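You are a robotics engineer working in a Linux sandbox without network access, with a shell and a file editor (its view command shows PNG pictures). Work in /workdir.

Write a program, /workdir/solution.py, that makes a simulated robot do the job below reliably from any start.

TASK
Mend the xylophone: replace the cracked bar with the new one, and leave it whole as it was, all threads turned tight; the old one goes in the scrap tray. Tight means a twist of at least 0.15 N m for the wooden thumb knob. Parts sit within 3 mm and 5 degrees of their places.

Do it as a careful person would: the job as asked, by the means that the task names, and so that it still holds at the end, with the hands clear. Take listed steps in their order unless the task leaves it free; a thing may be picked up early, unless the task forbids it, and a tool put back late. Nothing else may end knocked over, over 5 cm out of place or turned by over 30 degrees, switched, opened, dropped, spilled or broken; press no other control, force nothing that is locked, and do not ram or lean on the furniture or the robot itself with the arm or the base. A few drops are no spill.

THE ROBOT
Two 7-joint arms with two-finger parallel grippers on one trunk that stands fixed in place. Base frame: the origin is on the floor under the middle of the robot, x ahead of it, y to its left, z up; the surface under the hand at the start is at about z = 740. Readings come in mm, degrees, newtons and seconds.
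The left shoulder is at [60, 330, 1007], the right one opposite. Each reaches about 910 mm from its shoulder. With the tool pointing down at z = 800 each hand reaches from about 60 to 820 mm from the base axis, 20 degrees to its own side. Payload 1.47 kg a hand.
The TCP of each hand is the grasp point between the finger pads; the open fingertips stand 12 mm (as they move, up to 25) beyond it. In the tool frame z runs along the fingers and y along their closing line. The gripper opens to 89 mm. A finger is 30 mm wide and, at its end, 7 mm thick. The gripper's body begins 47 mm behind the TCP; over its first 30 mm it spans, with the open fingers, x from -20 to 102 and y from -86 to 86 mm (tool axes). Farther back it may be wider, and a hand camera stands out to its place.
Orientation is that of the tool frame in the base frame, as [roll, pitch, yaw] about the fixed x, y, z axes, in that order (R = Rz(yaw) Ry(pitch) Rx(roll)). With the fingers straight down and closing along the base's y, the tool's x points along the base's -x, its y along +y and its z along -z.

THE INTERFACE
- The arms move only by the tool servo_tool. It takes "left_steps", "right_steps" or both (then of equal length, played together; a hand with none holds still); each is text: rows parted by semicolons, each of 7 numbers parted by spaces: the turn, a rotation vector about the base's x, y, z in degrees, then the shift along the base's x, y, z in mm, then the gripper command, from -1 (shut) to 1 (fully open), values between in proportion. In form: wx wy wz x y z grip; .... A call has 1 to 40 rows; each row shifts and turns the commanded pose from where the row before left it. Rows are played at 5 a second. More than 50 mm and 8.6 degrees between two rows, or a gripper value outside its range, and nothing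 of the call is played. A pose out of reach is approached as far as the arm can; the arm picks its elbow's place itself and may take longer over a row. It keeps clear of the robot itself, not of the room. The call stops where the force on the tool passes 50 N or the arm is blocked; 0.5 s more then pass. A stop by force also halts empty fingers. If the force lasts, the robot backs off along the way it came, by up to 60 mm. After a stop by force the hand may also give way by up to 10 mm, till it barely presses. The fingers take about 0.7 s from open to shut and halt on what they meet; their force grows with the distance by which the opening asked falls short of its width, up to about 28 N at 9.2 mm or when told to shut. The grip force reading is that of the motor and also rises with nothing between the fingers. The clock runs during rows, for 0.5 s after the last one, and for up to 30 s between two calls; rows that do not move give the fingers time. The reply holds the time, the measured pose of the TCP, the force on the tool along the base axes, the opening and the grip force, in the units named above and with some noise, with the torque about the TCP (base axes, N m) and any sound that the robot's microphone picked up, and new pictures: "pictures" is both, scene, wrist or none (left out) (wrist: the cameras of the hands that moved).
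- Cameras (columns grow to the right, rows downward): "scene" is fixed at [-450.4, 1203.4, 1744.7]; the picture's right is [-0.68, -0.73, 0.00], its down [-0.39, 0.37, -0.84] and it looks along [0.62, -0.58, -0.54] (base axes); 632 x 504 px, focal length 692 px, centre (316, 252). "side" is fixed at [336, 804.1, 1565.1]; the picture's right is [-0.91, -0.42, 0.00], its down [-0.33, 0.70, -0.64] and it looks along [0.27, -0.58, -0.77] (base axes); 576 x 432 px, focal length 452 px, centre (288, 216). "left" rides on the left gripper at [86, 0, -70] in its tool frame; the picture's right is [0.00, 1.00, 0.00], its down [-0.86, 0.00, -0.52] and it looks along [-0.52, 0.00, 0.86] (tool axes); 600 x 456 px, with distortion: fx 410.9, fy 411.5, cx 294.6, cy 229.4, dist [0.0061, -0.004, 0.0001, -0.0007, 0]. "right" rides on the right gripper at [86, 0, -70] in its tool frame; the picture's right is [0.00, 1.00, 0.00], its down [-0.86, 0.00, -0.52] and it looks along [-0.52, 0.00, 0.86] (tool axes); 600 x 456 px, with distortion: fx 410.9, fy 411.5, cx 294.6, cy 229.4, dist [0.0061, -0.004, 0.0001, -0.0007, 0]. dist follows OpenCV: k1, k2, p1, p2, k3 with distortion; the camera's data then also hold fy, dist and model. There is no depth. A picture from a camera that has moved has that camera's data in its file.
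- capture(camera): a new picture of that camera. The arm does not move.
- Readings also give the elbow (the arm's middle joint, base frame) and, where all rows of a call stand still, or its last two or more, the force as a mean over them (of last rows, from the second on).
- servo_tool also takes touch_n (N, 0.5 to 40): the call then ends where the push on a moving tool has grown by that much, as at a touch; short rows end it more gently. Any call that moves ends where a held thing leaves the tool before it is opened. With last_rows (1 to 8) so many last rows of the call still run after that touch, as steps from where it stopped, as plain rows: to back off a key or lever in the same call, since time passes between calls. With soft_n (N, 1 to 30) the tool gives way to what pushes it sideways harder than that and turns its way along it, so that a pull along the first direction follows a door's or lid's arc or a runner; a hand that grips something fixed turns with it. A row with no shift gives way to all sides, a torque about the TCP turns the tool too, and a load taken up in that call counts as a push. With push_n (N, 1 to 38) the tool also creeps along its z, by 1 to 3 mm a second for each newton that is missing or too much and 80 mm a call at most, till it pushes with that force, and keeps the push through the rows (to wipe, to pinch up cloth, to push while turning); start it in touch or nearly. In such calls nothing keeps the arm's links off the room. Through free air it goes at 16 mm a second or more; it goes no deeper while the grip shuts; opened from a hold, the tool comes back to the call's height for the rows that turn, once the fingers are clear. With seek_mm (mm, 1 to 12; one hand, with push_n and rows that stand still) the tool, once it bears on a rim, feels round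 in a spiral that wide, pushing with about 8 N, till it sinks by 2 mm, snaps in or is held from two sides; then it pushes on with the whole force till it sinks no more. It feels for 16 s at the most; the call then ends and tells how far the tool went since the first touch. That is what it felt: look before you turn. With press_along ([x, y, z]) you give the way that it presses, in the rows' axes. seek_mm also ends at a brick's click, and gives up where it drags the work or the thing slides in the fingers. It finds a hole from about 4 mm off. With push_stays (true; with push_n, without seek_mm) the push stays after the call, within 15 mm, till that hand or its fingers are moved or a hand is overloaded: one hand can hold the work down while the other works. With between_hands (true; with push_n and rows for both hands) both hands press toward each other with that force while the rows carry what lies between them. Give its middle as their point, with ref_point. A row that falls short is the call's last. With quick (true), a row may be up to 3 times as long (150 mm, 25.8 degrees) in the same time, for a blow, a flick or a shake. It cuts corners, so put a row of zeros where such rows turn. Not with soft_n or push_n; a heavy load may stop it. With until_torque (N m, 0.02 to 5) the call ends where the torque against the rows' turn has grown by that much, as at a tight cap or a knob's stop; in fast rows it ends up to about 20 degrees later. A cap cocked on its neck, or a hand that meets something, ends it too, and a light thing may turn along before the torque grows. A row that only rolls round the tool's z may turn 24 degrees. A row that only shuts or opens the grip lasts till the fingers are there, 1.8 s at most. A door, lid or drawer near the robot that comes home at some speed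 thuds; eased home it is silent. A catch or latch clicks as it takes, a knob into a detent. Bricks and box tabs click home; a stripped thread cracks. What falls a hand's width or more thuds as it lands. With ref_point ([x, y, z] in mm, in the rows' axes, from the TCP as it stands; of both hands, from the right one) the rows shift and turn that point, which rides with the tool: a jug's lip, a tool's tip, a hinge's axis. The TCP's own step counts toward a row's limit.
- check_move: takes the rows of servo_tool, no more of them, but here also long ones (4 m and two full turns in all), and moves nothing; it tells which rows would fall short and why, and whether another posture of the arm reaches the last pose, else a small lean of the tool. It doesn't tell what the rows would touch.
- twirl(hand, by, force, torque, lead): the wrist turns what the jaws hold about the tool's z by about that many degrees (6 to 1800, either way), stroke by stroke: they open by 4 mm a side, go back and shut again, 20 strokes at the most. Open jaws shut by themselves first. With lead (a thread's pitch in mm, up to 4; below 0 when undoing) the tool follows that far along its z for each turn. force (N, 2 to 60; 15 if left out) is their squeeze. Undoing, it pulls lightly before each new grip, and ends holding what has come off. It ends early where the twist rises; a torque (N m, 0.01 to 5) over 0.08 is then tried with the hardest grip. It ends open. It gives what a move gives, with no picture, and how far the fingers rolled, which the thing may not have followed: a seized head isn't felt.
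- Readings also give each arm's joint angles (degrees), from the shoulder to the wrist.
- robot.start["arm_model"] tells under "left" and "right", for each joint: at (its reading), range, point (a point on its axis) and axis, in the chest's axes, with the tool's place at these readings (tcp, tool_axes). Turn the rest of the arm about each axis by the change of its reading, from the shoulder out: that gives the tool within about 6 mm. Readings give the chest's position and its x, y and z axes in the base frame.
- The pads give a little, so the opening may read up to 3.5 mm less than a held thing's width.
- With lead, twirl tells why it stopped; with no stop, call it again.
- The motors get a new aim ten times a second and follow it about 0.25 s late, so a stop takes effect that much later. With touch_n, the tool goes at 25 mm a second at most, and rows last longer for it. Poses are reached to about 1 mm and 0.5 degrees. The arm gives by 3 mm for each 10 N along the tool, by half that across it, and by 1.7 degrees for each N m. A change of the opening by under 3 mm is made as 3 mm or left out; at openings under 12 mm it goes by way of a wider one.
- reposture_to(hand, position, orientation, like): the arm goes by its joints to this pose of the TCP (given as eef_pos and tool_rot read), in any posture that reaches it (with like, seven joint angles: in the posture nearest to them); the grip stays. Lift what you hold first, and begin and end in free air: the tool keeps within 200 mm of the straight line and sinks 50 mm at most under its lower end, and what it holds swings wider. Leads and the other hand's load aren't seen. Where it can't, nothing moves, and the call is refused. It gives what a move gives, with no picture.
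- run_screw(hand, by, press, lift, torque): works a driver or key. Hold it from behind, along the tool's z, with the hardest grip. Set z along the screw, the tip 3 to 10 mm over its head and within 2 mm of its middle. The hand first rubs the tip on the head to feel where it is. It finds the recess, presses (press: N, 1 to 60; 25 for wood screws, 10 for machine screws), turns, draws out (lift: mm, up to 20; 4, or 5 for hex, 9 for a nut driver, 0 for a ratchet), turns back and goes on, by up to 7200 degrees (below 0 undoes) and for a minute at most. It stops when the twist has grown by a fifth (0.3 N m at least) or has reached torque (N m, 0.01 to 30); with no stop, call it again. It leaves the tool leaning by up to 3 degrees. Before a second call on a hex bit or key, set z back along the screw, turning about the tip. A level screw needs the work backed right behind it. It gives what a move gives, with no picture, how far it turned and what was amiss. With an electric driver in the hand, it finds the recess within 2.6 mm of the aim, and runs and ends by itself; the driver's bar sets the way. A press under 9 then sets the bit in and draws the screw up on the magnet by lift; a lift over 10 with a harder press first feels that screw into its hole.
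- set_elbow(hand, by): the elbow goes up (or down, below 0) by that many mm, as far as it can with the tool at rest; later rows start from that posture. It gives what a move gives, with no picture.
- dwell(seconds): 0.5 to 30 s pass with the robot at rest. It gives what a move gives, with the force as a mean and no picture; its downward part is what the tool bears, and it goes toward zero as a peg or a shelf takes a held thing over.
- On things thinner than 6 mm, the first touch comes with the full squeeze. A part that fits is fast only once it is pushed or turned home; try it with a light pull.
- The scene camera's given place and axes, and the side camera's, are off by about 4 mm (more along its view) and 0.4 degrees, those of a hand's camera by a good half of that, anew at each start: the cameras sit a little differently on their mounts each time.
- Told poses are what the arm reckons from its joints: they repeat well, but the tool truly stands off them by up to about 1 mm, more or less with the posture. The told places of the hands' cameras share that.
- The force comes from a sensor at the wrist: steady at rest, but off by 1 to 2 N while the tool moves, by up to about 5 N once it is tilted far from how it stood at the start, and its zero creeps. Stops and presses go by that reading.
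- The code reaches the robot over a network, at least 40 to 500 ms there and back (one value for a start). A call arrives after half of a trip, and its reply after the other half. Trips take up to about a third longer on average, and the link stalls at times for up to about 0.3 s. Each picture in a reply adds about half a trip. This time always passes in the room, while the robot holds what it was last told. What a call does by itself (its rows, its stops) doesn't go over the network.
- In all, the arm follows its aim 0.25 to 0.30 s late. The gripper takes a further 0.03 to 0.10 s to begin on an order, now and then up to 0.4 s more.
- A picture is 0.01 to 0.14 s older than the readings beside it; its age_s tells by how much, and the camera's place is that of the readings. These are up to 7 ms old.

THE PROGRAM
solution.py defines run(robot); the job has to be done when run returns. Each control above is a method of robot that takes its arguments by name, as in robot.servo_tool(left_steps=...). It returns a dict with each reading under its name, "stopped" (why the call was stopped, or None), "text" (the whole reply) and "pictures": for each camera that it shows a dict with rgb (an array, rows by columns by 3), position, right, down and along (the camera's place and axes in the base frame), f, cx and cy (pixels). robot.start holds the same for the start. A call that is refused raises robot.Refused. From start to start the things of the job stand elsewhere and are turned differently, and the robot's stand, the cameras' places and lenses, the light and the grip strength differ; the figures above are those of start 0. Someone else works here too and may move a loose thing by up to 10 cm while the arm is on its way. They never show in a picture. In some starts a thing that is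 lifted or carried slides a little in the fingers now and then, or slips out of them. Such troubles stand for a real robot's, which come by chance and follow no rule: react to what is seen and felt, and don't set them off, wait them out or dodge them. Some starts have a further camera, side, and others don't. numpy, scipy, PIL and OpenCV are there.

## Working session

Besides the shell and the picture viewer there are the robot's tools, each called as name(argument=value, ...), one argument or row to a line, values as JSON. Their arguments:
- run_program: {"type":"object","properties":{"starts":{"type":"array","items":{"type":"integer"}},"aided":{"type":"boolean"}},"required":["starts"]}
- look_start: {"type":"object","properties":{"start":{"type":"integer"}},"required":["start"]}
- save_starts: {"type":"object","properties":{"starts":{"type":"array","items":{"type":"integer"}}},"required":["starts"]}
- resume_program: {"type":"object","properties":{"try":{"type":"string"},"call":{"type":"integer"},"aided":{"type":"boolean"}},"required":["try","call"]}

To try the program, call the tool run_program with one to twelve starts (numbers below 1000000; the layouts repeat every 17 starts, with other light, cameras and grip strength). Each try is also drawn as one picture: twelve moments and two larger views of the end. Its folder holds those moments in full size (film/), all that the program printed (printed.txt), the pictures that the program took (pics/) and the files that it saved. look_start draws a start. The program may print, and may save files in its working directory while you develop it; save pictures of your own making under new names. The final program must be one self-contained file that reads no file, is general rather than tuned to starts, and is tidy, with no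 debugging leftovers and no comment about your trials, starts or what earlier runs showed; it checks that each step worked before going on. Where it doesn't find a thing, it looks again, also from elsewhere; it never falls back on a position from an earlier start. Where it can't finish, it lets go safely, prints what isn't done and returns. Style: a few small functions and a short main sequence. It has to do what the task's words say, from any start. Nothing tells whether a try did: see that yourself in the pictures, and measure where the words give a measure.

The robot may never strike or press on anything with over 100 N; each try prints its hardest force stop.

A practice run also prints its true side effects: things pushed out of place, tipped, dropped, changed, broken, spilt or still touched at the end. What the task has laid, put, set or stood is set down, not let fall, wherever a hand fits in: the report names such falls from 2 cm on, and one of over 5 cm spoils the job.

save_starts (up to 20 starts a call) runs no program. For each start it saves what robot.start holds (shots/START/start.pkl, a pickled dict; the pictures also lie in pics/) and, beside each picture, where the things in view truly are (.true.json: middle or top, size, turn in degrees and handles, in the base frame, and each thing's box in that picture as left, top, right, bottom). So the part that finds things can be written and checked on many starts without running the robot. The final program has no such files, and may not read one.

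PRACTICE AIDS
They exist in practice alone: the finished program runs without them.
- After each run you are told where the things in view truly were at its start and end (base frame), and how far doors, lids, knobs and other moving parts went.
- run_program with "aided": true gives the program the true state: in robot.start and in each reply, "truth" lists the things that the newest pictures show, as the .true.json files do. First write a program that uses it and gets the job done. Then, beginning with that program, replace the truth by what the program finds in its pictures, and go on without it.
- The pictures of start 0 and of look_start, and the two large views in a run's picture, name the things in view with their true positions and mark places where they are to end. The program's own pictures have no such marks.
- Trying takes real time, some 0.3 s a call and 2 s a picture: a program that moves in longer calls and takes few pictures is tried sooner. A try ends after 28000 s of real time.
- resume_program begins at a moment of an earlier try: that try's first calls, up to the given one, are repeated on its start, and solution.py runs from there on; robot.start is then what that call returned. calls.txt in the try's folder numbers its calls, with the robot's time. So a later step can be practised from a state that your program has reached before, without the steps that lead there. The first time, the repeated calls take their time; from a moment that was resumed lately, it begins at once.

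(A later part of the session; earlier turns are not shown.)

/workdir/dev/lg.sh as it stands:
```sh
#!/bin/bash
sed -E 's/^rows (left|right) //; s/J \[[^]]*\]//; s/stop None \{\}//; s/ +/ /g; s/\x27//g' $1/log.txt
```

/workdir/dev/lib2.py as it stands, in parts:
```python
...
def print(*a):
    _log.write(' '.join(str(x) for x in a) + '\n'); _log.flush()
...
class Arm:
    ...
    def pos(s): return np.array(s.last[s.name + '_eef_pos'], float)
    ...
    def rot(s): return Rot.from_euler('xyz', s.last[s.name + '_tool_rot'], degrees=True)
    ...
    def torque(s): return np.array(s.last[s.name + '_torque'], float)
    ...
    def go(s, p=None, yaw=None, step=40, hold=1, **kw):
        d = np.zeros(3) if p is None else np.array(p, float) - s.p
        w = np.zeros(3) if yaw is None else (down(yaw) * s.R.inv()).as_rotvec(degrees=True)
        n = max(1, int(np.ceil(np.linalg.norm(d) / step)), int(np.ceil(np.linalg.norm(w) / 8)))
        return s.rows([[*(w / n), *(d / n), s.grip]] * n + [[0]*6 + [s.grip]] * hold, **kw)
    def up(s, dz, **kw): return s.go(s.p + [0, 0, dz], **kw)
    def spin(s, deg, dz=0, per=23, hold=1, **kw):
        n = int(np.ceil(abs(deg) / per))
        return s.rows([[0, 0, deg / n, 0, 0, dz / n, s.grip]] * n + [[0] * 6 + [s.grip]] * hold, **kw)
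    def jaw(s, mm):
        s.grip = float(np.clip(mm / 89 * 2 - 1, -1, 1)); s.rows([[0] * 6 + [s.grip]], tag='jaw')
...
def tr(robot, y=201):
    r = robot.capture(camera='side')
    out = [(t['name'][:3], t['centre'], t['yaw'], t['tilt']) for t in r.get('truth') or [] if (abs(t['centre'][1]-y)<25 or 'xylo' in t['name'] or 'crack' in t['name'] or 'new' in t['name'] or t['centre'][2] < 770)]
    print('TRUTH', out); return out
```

View /workdir/dev/a.jpg

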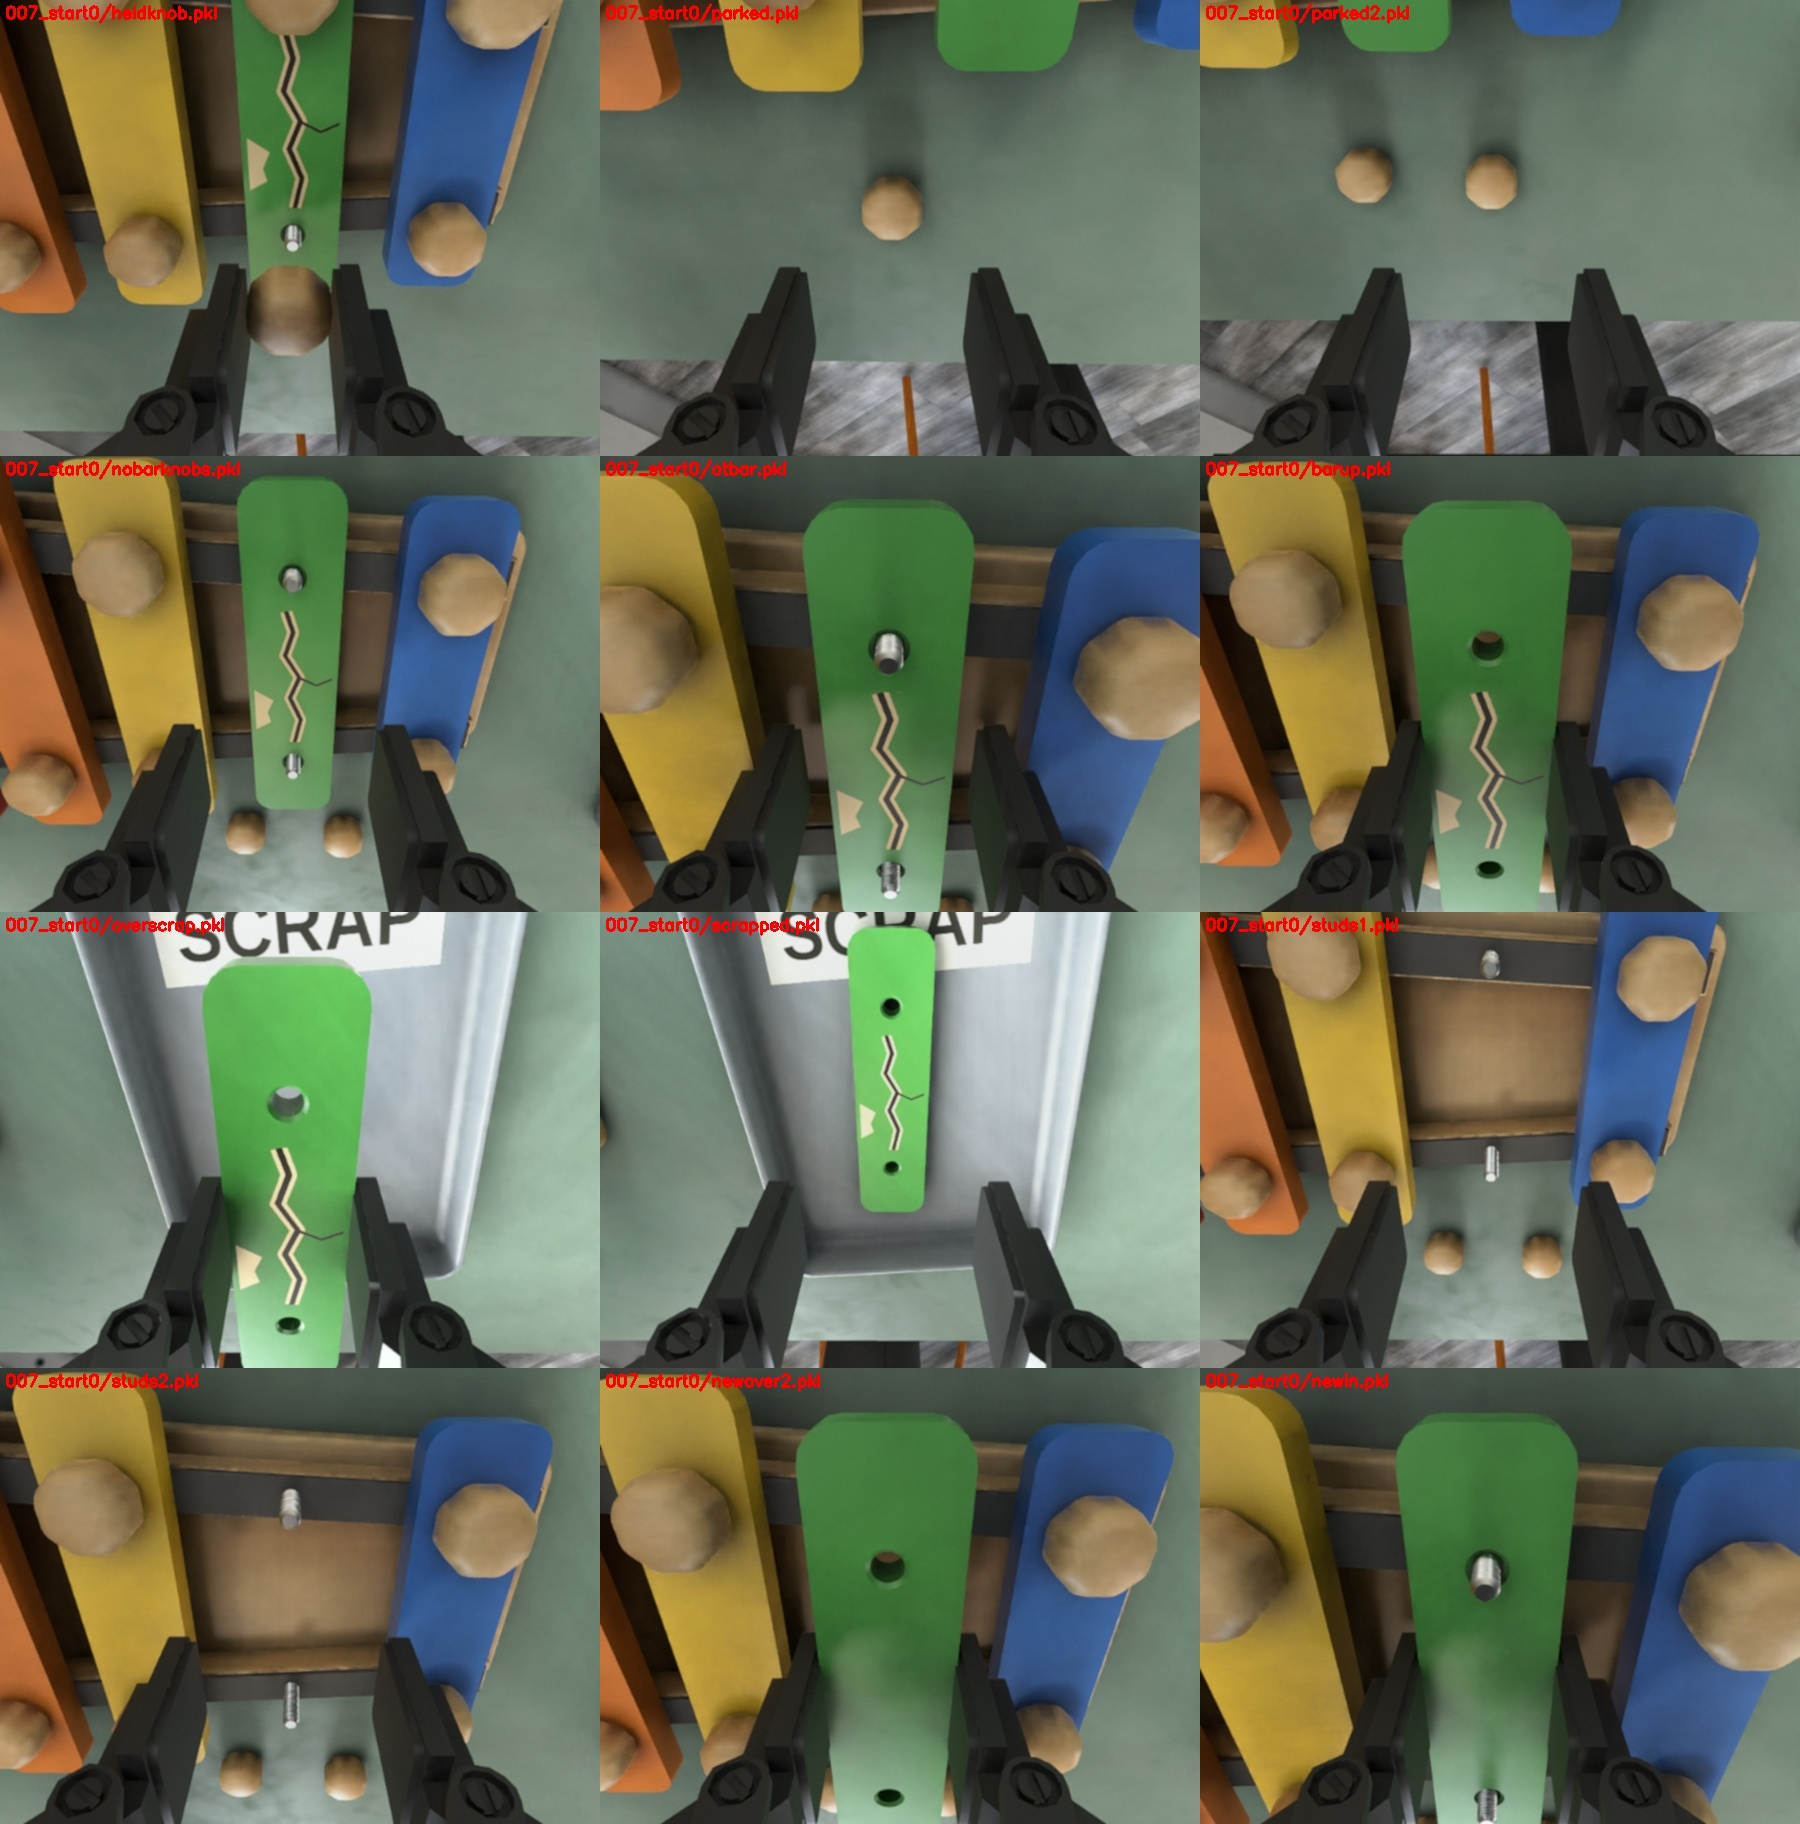

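```bash
cd /workdir; cat > dev/e7.py <<'EOF'
def sync(A): A.p, A.R = A.pos, A.rot
def run(robot):
    L = Arm(robot, 'left', -1)
    L.up(12); sync(L); L.go([600.3, 200.5, 826], 135)
    L.go([600.3, 200.5, 810], touch_n=3, step=2, hold=0, tag='touch'); tr(robot)
    L.up(-2, hold=2, tag='press')
    for k in range(12):
        if k < 7: L.spin(-270, -0.75, tag='do', hold=2)
        else:
            L.spin(-240, -0.67, per=6, hold=0, tag='slow', until_torque=0.08)
        tr(robot)
        if L.last['stopped']: break
        L.jaw(35); L.spin(270 if k < 7 else 240); sync(L); L.go([600.3, 200.5, max(809.5, 816.5 - 0.75 * (k + 1))]); L.jaw(0)
    for i in range(30):
        L.spin(-2, hold=2, tag='step')
        if abs(L.torque[2]) > 0.6: break
    tr(robot)
    L.jaw(35); L.up(30); sync(L)
    L.go([602.6, 146.3, 840], 0); sync(L); L.go([602.6, 146.3, 810]); L.jaw(0)
    for i in range(10):
        L.spin(-2, hold=2, tag='blue')
        if abs(L.torque[2]) > 0.3: break
    tr(robot, 146)
    L.jaw(35); L.up(30)
EOF
cat dev/lib2.py dev/e7.py > solution.py
```

```text
(no output)
```

resume_program(
  try="006_start0",
  call=103,
  aided=true,
)

```text
start 0: the program ran to its end; ended at 369 s after 104 calls; force stops 0; side effects: none; picture: runs/008_start0/film.png
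truly, at the start (base frame, mm): toy xylophone middle [641.0, 255.0, 765.0], turned -90.0 degrees; red bar middle [641.0, 363.0, 776.0], turned -90.0 degrees; orange bar middle [641.0, 309.0, 776.0], turned -90.0 degrees; yellow bar middle [641.0, 255.0, 776.0], turned -90.0 degrees; new bar middle [647.0, 558.0, 758.0], turned -98.0 degrees; blue bar middle [641.0, 147.0, 776.0], turned -90.0 degrees; wooden thumb knob middle [591.0, 363.0, 790.0], turned -90.0 degrees; wooden thumb knob middle [690.0, 363.0, 790.0], turned -90.0 degrees; wooden thumb knob middle [594.0, 309.0, 790.0], turned -90.0 degrees; wooden thumb knob middle [687.0, 309.0, 790.0], turned -90.0 degrees; wooden thumb knob middle [597.0, 255.0, 790.0], turned -90.0 degrees; wooden thumb knob middle [684.0, 255.0, 790.0], turned -90.0 degrees; wooden thumb knob middle [600.0, 201.0, 790.0], turned -90.0 degrees; wooden thumb knob middle [681.0, 201.0, 790.0], turned -90.0 degrees; wooden thumb knob middle [603.0, 147.0, 790.0], turned -90.0 degrees; wooden thumb knob middle [678.0, 147.0, 790.0], turned -90.0 degrees
truly, at the end (base frame, mm): toy xylophone middle [640.0, 254.0, 765.0], turned -90.0 degrees; red bar middle [641.0, 362.0, 776.0], turned -90.0 degrees; orange bar middle [640.0, 308.0, 776.0], turned -90.0 degrees; yellow bar middle [640.0, 254.0, 776.0], turned -90.0 degrees; new bar middle [647.0, 558.0, 758.0], turned -98.0 degrees; blue bar middle [640.0, 146.0, 776.0], turned -90.0 degrees; wooden thumb knob middle [591.0, 362.0, 790.0], turned -90.0 degrees; wooden thumb knob middle [690.0, 362.0, 790.0], turned -90.0 degrees; wooden thumb knob middle [594.0, 308.0, 790.0], turned -90.0 degrees; wooden thumb knob middle [687.0, 308.0, 790.0], turned -90.0 degrees; wooden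 thumb knob middle [597.0, 254.0, 790.0], turned -90.0 degrees; wooden thumb knob middle [684.0, 254.0, 790.0], turned -90.0 degrees; wooden thumb knob middle [600.0, 200.0, 790.0], turned 168.0 degrees; wooden thumb knob middle [680.0, 200.0, 790.0], turned -90.0 degrees; wooden thumb knob middle [603.0, 146.0, 790.0], turned -91.0 degrees; wooden thumb knob middle [677.0, 146.0, 790.0], turned -90.0 degrees
```

```bash
cd /workdir; dev/lg.sh runs/008_start0 | grep -v "^jaw" | grep -v "^ " | sed -E 's/err \[[^]]*\]//; s/\(new[^)]*\),//' | cut -c1-170 
```

```text
touch 184.7 pos [600.6 200.2 816.8]  rot [179.9, 0.2, 134.7] F [0.1 0.1 0.4] T [-0.02 0.01 0.02] op 24.8 stopped in row 7 (left hand): the force on the tool changed by as
TRUTH [(toy, [640.0, 254.0, 765.0], -90.0, 0),  (woo, [600.0, 200.0, 796.0], 179.0, 0), (woo, [680.0, 200.0, 790.0], -90.0, 0)]
press 186.8 pos [600.6 200.2 816.7]  rot [179.8, 0.2, 134.8] F [-1.7 0.7 3.5] T [0.01 0.01 0.02] op 24.8 
do 190.6 pos [600.8 201.3 815.9]  rot [179.8, 0.1, -134.8] F [-2.2 3.2 4.3] T [-0.04 -0.01 0. ] op 24.8 
TRUTH [(toy, [640.0, 254.0, 765.0], -90.0, 0),  (woo, [600.0, 200.0, 796.0], -90.0, 0), (woo, [680.0, 200.0, 790.0], -90.0, 0)]
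do 202.9 pos [600.5 200.9 815. ]  rot [179.9, 0.2, -135.2] F [-2.3 2.8 -0.3] T [-0.07 -0.02 0. ] op 24.8 
TRUTH [(toy, [640.0, 254.0, 765.0], -90.0, 0),  (woo, [600.0, 200.0, 795.0], 0.0, 0), (woo, [680.0, 200.0, 790.0], -90.0, 0)]
do 214.8 pos [600.5 201.1 814.1]  rot [179.9, 0.4, -135.1] F [1.7 2.3 1.9] T [ 0. 0.03 -0.01] op 24.8 
TRUTH [(toy, [640.0, 254.0, 765.0], -90.0, 0),  (woo, [600.0, 200.0, 794.0], 90.0, 0), (woo, [680.0, 200.0, 790.0], -90.0, 0)]
do 226.7 pos [601. 201.5 813.6]  rot [179.8, 0.1, -135.1] F [-1.7 3.3 2.3] T [-0.01 0. 0.02] op 24.8 
TRUTH [(toy, [640.0, 254.0, 765.0], -90.0, 0),  (woo, [600.0, 200.0, 793.0], -180.0, 0), (woo, [680.0, 200.0, 790.0], -90.0, 0)]
do 239.2 pos [600.9 200.9 812.6]  rot [179.9, 0.3, -135.0] F [-0.3 0.4 0. ] T [-0.02 0.03 0. ] op 24.8 
TRUTH [(toy, [640.0, 254.0, 765.0], -90.0, 0),  (woo, [600.0, 200.0, 793.0], -90.0, 0), (woo, [681.0, 200.0, 790.0], -90.0, 0)]
do 251.1 pos [600.3 200.4 812. ]  rot [180.0, 0.1, -135.2] F [1.2 2.4 1.6] T [ 0.06 -0.09 0. ] op 24.8 
TRUTH [(toy, [640.0, 254.0, 765.0], -90.0, 0),  (woo, [600.0, 200.0, 792.0], 0.0, 0), (woo, [680.0, 200.0, 790.0], -90.0, 0)]
do 263.0 pos [599.3 200.7 811. ]  rot [179.9, 0.0, -135.2] F [-2.5 -0.4 0. ] T [-0.17 0.02 -0.02] op 24.8 
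TRUTH [(toy, [640.0, 254.0, 765.0], -90.0, 0),  (woo, [599.0, 200.0, 791.0], 90.0, 0), (woo, [680.0, 200.0, 790.0], -90.0, 0)]
slow 283.3 pos [600.7 201. 810.5]  rot [179.9, 0.1, -104.9] F [-0.8 1.5 -0.3] T [-0.05 0.04 0.01] op 24.8 
TRUTH [(toy, [640.0, 254.0, 765.0], -90.0, 0),  (woo, [600.0, 200.0, 791.0], -149.0, 0), (woo, [681.0, 200.0, 790.0], -90.0, 0)]
slow 294.6 pos [600.3 200. 809.9]  rot [179.9, 0.2, 105.9] F [-0.2 0.5 0. ] T [-0.04 0.02 -0.09] op 23.9 stopped in row 6 (left hand): the torque grew by the amount asked
TRUTH [(toy, [640.0, 254.0, 765.0], -90.0, 0),  (woo, [600.0, 200.0, 790.0], 180.0, 0), (woo, [681.0, 200.0, 790.0], -90.0, 0)]
step 296.7 pos [600.3 200. 809.9]  rot [179.9, 0.2, 104.6] F [-1.1 0.6 1. ] T [-0.08 0.02 0.14] op 23.9 
step 298.2 pos [600.2 200. 809.9]  rot [179.9, 0.2, 102.4] F [-0.5 0.3 0.4] T [-0.04 0.06 0.16] op 23.9 
step 299.8 pos [600.2 200. 809.9]  rot [179.9, 0.2, 100.6] F [0.2 0.1 0.1] T [-0.03 -0.01 0.16] op 23.9 
step 301.3 pos [600.2 200. 809.9]  rot [179.9, 0.2, 98.6] F [0.1 0.2 0.1] T [-0.07 -0.17 0.18] op 23.9 
step 302.9 pos [600.2 200.1 809.9]  rot [179.9, 0.2, 96.7] F [0. 0.1 0.2] T [0.01 0.13 0.23] op 23.9 
step 304.4 pos [600.1 200.3 809.8]  rot [-180.0, 0.2, 94.8] F [-0.2 0.3 0.2] T [-0.02 0.03 0.24] op 23.9 
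step 305.9 pos [600.1 200. 809.8]  rot [180.0, 0.2, 92.9] F [ 0.1 0. -0.1] T [0.01 0.09 0.28] op 24.4 
step 307.4 pos [600.1 200.1 809.8]  rot [-180.0, 0.2, 90.8] F [0.1 0.3 0.2] T [-0.09 -0.01 0.27] op 24.4 
step 309.0 pos [600.1 200. 809.8]  rot [180.0, 0.2, 88.6] F [-0.5 0.5 0. ] T [-0.08 -0.12 0.22] op 24.8 
step 310.5 pos [600. 200.2 809.8]  rot [180.0, 0.2, 86.8] F [0.8 0.4 0.1] T [-0.02 0.03 0.22] op 24.8 
step 312.1 pos [600. 199.8 809.7]  rot [-179.8, 0.1, 84.8] F [-2.7 1.5 0.8] T [-0.04 0.03 0.16] op 24.8 
step 313.6 pos [600. 199.7 809.9]  rot [180.0, 0.4, 82.6] F [ 0.9 -0.8 0.2] T [-0.02 -0.07 0.14] op 24.8 
step 315.3 pos [600. 200. 809.9]  rot [-180.0, 0.4, 80.7] F [0.1 0.3 0.1] T [-0.05 -0.03 0.22] op 24.8 
step 316.8 pos [600. 200.1 809.9]  rot [-180.0, 0.4, 78.6] F [-1. 0.5 0.8] T [-0.01 -0.09 0.12] op 24.8 
step 318.4 pos [600. 199.7 809.8]  rot [-179.8, 0.3, 76.6] F [-3.3 1.6 1.4] T [-0.03 0.02 0.14] op 24.8 
step 319.9 pos [599.8 199.5 809.8]  rot [179.8, 0.4, 74.5] F [-2.3 -0.6 0.8] T [-0.02 0.14 0.1 ] op 24.8 
step 321.4 pos [600. 200. 809.8]  rot [179.9, 0.5, 72.4] F [-3.3 -0.6 1.1] T [-0.05 0.03 0.09] op 24.8 
step 323.0 pos [600. 200.2 809.8]  rot [179.9, 0.4, 70.3] F [0.2 0.1 0.1] T [-0.02 0.07 0.07] op 24.8 
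step 324.5 pos [600. 199.8 809.8]  rot [-179.9, 0.3, 68.3] F [-3.7 1.9 1.6] T [ 0.03 0.18 -0.07] op 24.4 
step 326.1 pos [599.9 199.5 809.8]  rot [-179.9, 0.3, 66.2] F [-0.5 -0.2 0.2] T [-0.07 0.02 -0.05] op 24.4 
step 327.6 pos [600. 199.9 809.8]  rot [-179.9, 0.4, 64.1] F [-3. -0.8 0.6] T [-0.04 -0.08 0.01] op 23.9 
step 329.2 pos [600.1 200.1 809.8]  rot [-179.9, 0.3, 62.3] F [-0.2 -0.2 0. ] T [-0.01 0.03 0.02] op 23.9 
step 330.7 pos [600.1 199.9 809.7]  rot [-179.7, 0.3, 60.5] F [-3.2 1.3 0.7] T [-0.09 -0.09 0.08] op 24.4 
step 332.2 pos [600. 200. 809.7]  rot [179.9, 0.4, 58.8] F [-0.1 0.3 0. ] T [-0.04 0.03 0.17] op 24.4 
step 333.8 pos [600. 200. 809.7]  rot [-180.0, 0.4, 56.8] F [-2.8 1.9 0.6] T [-0.08 -0.06 0.26] op 24.4 
step 335.3 pos [599.9 199.8 809.7]  rot [180.0, 0.4, 54.9] F [-1.9 0.4 0.4] T [-0.08 -0.01 0.27] op 24.8 
step 336.9 pos [600. 200. 809.7]  rot [-179.9, 0.4, 52.6] F [-2.3 1.6 0.6] T [0.01 0.14 0.22] op 24.8 
step 338.4 pos [600.1 200.1 809.6]  rot [-179.9, 0.4, 50.9] F [-1.6 0.9 0.8] T [-0.02 -0.02 0.26] op 24.8 
step 340.0 pos [600. 200.1 809.5]  rot [179.7, 0.4, 48.6] F [-0.6 0.6 0. ] T [-0.09 -0.08 0.16] op 24.8 
step 341.7 pos [599.8 199.9 809.5]  rot [179.9, 0.1, 46.7] F [-2.7 1.6 -0.1] T [-0.1 0. 0.23] op 24.8 
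TRUTH [(toy, [640.0, 254.0, 765.0], -90.0, 0),  (woo, [600.0, 200.0, 791.0], 168.0, 0), (woo, [680.0, 199.0, 790.0], -90.0, 0)]
blue 352.0 pos [601.9 146.6 810.8]  rot [180.0, 0.1, -1.4] F [ 0.7 -0.5 0.1] T [-0.07 0.03 0.1 ] op 24.8 
blue 353.6 pos [601.9 146.6 810.8]  rot [180.0, 0.1, -3.5] F [-0.3 0.1 0.2] T [ 0.12 -0.01 0.07] op 24.8 
blue 355.1 pos [601.9 146.6 810.7]  rot [-179.9, 0.1, -5.6] F [0.4 0.3 0.2] T [-0.08 0.03 0.1 ] op 24.8 
blue 356.6 pos [601.9 146.7 810.7]  rot [-179.9, 0.1, -7.8] F [-0.3 0.9 0.2] T [-0.06 0.02 0.09] op 24.8 
blue 358.2 pos [601.9 146.7 810.7]  rot [-179.9, 0.1, -9.8] F [0.4 0.2 0.1] T [-0.03 0.04 -0.04] op 24.4 
blue 359.7 pos [601.9 146.8 810.7]  rot [-179.8, 0.2, -11.8] F [0. 0.5 0. ] T [-0.1 0.02 0.03] op 24.4 
blue 361.2 pos [601.9 146.8 810.7]  rot [-179.9, 0.1, -13.6] F [0.2 0.4 0.1] T [-0.12 0. 0.05] op 24.4 
blue 362.8 pos [601.9 146.8 810.7]  rot [-179.9, 0.1, -15.8] F [0. 0.3 0.2] T [-0.07 -0.01 0.05] op 23.9 
blue 364.3 pos [601.9 146.9 810.7]  rot [-179.8, 0.1, -17.6] F [0.2 0.4 0.1] T [-0.13 0.02 0.13] op 23.9 
blue 365.8 pos [601.9 146.9 810.7]  rot [-179.8, 0.1, -19.3] F [-0.1 0.4 0.1] T [ 0.07 -0.01 0.1 ] op 24.4 
TRUTH [(toy, [640.0, 254.0, 765.0], -90.0, 0),  (blu, [640.0, 146.0, 776.0], -90.0, 0), (woo, [603.0, 146.0, 790.0], -90.0, 0), (woo, [677.0, 146.0, 790.0], -90.0, 0)]
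```

```bash
cd /workdir; cat > dev/e8.py <<'EOF'
def sync(A): A.p, A.R = A.pos, A.rot
def yawof(robot, p):
    r = robot.capture(camera='side')
    print('   KNOB', [(t['yaw']) for t in r['truth'] if 'xylo' in t['name'] or ('knob' in t['name'] and np.hypot(t['centre'][0]-p[0], t['centre'][1]-p[1]) < 8)])
def run(robot):
    L = Arm(robot, 'left'); R = Arm(robot, 'right')
    R.go([350, -400, 1000])
    L.spin(-180, per=8); L.go([603.4, 147, 900], -18); L.jaw(35)
    for p in ([603.4, 147], [600.3, 201]):
        sync(L); L.go([*p, 840], -18); sync(L); L.go([*p, 809.5]); L.jaw(0); yawof(robot, p)
        for i in range(9):
            L.spin(-2, hold=2, tag='cw')
            if i % 2 or abs(L.torque[2]) > 0.25: yawof(robot, p)
            if abs(L.torque[2]) > 0.25: break
        for i in range(10):
            L.spin(3, hold=2, tag='ccw')
            if i % 2: yawof(robot, p)
        L.jaw(35); L.up(30)
EOF
cat dev/lib2.py dev/e8.py > solution.py
```

```text
(no output)
```

run_program(
  starts=[0],
  aided=true,
)

```text
start 0: the program ran to its end; ended at 92 s after 67 calls; force stops 0; side effects: none; picture: runs/009_start0/film.png
truly, at the start (base frame, mm): toy xylophone middle [641.0, 255.0, 765.0], turned -90.0 degrees; red bar middle [641.0, 363.0, 776.0], turned -90.0 degrees; orange bar middle [641.0, 309.0, 776.0], turned -90.0 degrees; yellow bar middle [641.0, 255.0, 776.0], turned -90.0 degrees; new bar middle [647.0, 558.0, 758.0], turned -98.0 degrees; blue bar middle [641.0, 147.0, 776.0], turned -90.0 degrees; wooden thumb knob middle [591.0, 363.0, 790.0], turned -90.0 degrees; wooden thumb knob middle [690.0, 363.0, 790.0], turned -90.0 degrees; wooden thumb knob middle [594.0, 309.0, 790.0], turned -90.0 degrees;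 wooden thumb knob middle [687.0, 309.0, 790.0], turned -90.0 degrees; wooden thumb knob middle [597.0, 255.0, 790.0], turned -90.0 degrees; wooden thumb knob middle [684.0, 255.0, 790.0], turned -90.0 degrees; wooden thumb knob middle [600.0, 201.0, 790.0], turned -90.0 degrees; wooden thumb knob middle [681.0, 201.0, 790.0], turned -90.0 degrees; wooden thumb knob middle [603.0, 147.0, 790.0], turned -90.0 degrees; wooden thumb knob middle [678.0, 147.0, 790.0], turned -90.0 degrees
truly, at the end (base frame, mm): toy xylophone middle [640.0, 254.0, 765.0], turned -90.0 degrees; red bar middle [640.0, 362.0, 776.0], turned -90.0 degrees; orange bar middle [640.0, 308.0, 776.0], turned -90.0 degrees; yellow bar middle [640.0, 254.0, 776.0], turned -90.0 degrees; new bar middle [647.0, 558.0, 758.0], turned -98.0 degrees; blue bar middle [640.0, 146.0, 776.0], turned -90.0 degrees; wooden thumb knob middle [591.0, 362.0, 790.0], turned -90.0 degrees; wooden thumb knob middle [690.0, 362.0, 790.0], turned -90.0 degrees; wooden thumb knob middle [594.0, 308.0, 790.0], turned -90.0 degrees; wooden thumb knob middle [687.0, 308.0, 790.0], turned -90.0 degrees; wooden thumb knob middle [597.0, 254.0, 790.0], turned -90.0 degrees; wooden thumb knob middle [684.0, 254.0, 790.0], turned -90.0 degrees; wooden thumb knob middle [600.0, 200.0, 790.0], turned -80.0 degrees; wooden thumb knob middle [681.0, 200.0, 790.0], turned -90.0 degrees; wooden thumb knob middle [603.0, 146.0, 790.0], turned -70.0 degrees; wooden thumb knob middle [678.0, 146.0, 790.0], turned -90.0 degrees
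```

```bash
cd /workdir; dev/lg.sh runs/009_start0 | grep -E "^(cw|ccw|jaw| KNOB)" | sed -E 's/pos \[[^]]*\] err \[[^]]*\]//; s/F \[[^]]*\]//; s/rot \[[^,]*,[^,]*,/yaw/' | cut -c1-120 
```

```text
jaw 13.7  yaw -18.1]  T [-0.04 0.01 -0.01] op 34.9 
jaw 17.9  yaw -18.1]  T [ 0.03 -0.04 -0.02] op 24.4 
 KNOB [-90.0, -90.0]
cw 20.1  yaw -19.6]  T [-0.07 -0.03 0.14] op 24.4 
cw 21.6  yaw -21.5]  T [ 0.03 -0.06 0.18] op 24.4 
 KNOB [-90.0, -92.0]
cw 23.9  yaw -23.4]  T [-0.02 0.04 0.23] op 24.4 
cw 25.4  yaw -25.6]  T [-0.05 -0.04 0.19] op 24.4 
 KNOB [-90.0, -94.0]
cw 27.6  yaw -27.4]  T [ 0.01 -0.06 0.27] op 24.4 
 KNOB [-90.0, -96.0]
ccw 29.7  yaw -25.2]  T [ 0.03 -0.02 -0.1 ] op 24.4 
ccw 31.3  yaw -22.3]  T [-0.06 0.02 -0.2 ] op 24.4 
 KNOB [-90.0, -94.0]
ccw 33.4  yaw -19.2]  T [ 0.02 0.06 -0.13] op 23.9 
ccw 35.0  yaw -16.2]  T [-0.2 0.04 -0.09] op 23.9 
 KNOB [-90.0, -88.0]
ccw 37.1  yaw -13.0]  T [-0.02 -0.06 -0.03] op 23.9 
ccw 38.6  yaw -10.0]  T [ 0.04 0.01 -0.06] op 23.9 
 KNOB [-90.0, -82.0]
ccw 40.7  yaw -6.9]  T [ 0.1 -0.01 -0.04] op 23.9 
ccw 42.3  yaw -4.1]  T [-0.1 -0.03 0.02] op 24.4 
 KNOB [-90.0, -76.0]
ccw 44.4  yaw -1.2]  T [-0.11 -0.01 0. ] op 24.4 
ccw 46.0  yaw 2.1]  T [-0.01 -0.03 0. ] op 24.4 
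 KNOB [-90.0, -70.0]
jaw 47.9  yaw 2.1]  T [-0.03 -0.01 0. ] op 35.1 
jaw 54.0  yaw -18.1]  T [ 0.09 0.04 -0.01] op 24.4 
 KNOB [-90.0, -90.0]
cw 56.2  yaw -19.7]  T [-0.04 0.01 0.13] op 24.4 
cw 57.7  yaw -21.9]  T [-0.01 -0.08 0.08] op 24.4 
 KNOB [-90.0, -92.0]
cw 59.9  yaw -23.7]  T [-0.03 0.03 0.17] op 24.4 
cw 61.5  yaw -25.8]  T [-0.12 0.07 0.22] op 24.4 
 KNOB [-90.0, -95.0]
cw 63.6  yaw -27.6]  T [-0.06 0.01 0.15] op 24.4 
cw 65.2  yaw -29.8]  T [-0.15 0.11 0.24] op 24.4 
 KNOB [-90.0, -98.0]
cw 67.3  yaw -31.6]  T [-0.03 -0.03 0.22] op 24.4 
cw 68.9  yaw -33.9]  T [-0.09 0.07 0.11] op 24.8 
 KNOB [-90.0, -98.0]
cw 71.1  yaw -35.7]  T [-0.02 -0.06 0.22] op 24.8 
ccw 72.6  yaw -33.4]  T [-0.06 0. -0.11] op 24.8 
ccw 74.1  yaw -30.1]  T [-0.09 0.03 -0.07] op 24.4 
 KNOB [-90.0, -98.0]
ccw 76.3  yaw -27.5]  T [-0.06 0.01 -0.14] op 24.4 
ccw 77.8  yaw -24.6]  T [ 0.06 -0.03 -0.15] op 23.9 
 KNOB [-90.0, -98.0]
ccw 80.0  yaw -21.4]  T [-0.12 -0.04 -0.16] op 23.9 
ccw 81.5  yaw -18.3]  T [ 0.07 0.05 -0.07] op 23.9 
 KNOB [-90.0, -93.0]
ccw 83.7  yaw -15.3]  T [-0.18 0.03 -0.14] op 23.9 
ccw 85.2  yaw -12.3]  T [ 0.04 0.04 -0.1 ] op 23.9 
 KNOB [-90.0, -87.0]
ccw 87.3  yaw -9.2]  T [-0.07 -0.01 0.01] op 23.9 
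ccw 88.9  yaw -5.9]  T [-0.09 0.03 -0.02] op 23.9 
 KNOB [-90.0, -80.0]
jaw 90.8  yaw -5.9]  T [-0.04 0.01 0. ] op 35.1 
```

```bash
cd /workdir; cat > dev/e9.py <<'EOF'
def sync(A): A.p, A.R = A.pos, A.rot
def look(A, tag):
    r = A.robot.capture(camera='left')
    pickle.dump({'pic': r['pictures']['left'], 'pos': A.pos, 'rot': A.rot.as_matrix(), 'truth': r.get('truth'), 'opening': A.opening}, open(tag + '.pkl', 'wb'))
    t = [t for t in r['truth'] if t['name'] == 'new bar']
    if not t:
        t = [t for t in A.robot.capture(camera='scene')['truth'] if t['name'] == 'new bar']
    if not t:
        print('BAR', tag, 'unseen'); return None
    t = t[0]
    print('BAR', tag, t['centre'], t['yaw'], t['tilt'], 'inhand', A.rot.inv().apply(np.array(t['centre']) - A.pos).round(1), 'op', A.opening, 'gf', A.last['left_grasp_force'])
    return t
def run(robot):
    L = Arm(robot, 'left'); R = Arm(robot, 'right')
    T = {t['name']: t for t in robot.start['truth']}
    c = np.array(T['toy xylophone']['centre']); t = T['new bar']
    print('BAR start', t['centre'], t['yaw'])
    R.go([350, -400, 1000])
    L.spin(-180 * np.sign(L.last['left_joint angles'][6]), per=8)
    for k in range(2):
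        for j in range(3):
            yaw = (t['yaw'] + 180) % 180 - 90
            sync(L); L.go([*t['centre'][:2], 850], yaw); L.jaw(55)
            u = look(L, f'hover{k}{j}') or t
            same = np.hypot(*(np.array(u['centre']) - t['centre'])[:2]) < 2
            t = u
            if same: break
        sync(L); L.go([*t['centre'][:2], t['centre'][2] + 20], step=20, touch_n=6); look(L, f'at{k}'); L.jaw(0); look(L, f'grip{k}')
        home = L.pos
        L.go([*home[:2], 850]); look(L, f'up{k}')
        if L.opening > 20: L.go([c[0] - 30, c[1] - 54, 850], 0); look(L, f'over{k}')
        if L.opening > 20: L.go([*home[:2], 850], yaw); look(L, f'back{k}')
        if L.opening > 20: L.go(home + [0, 0, 8]); L.go(home - [0, 0, 8], step=2, touch_n=3); look(L, f'down{k}')
        L.jaw(55); sync(L); L.go([*L.pos[:2], 900])
        t = look(L, f'after{k}') or t
EOF
cat dev/lib2.py dev/e9.py > solution.py
```

```text
(no output)
```

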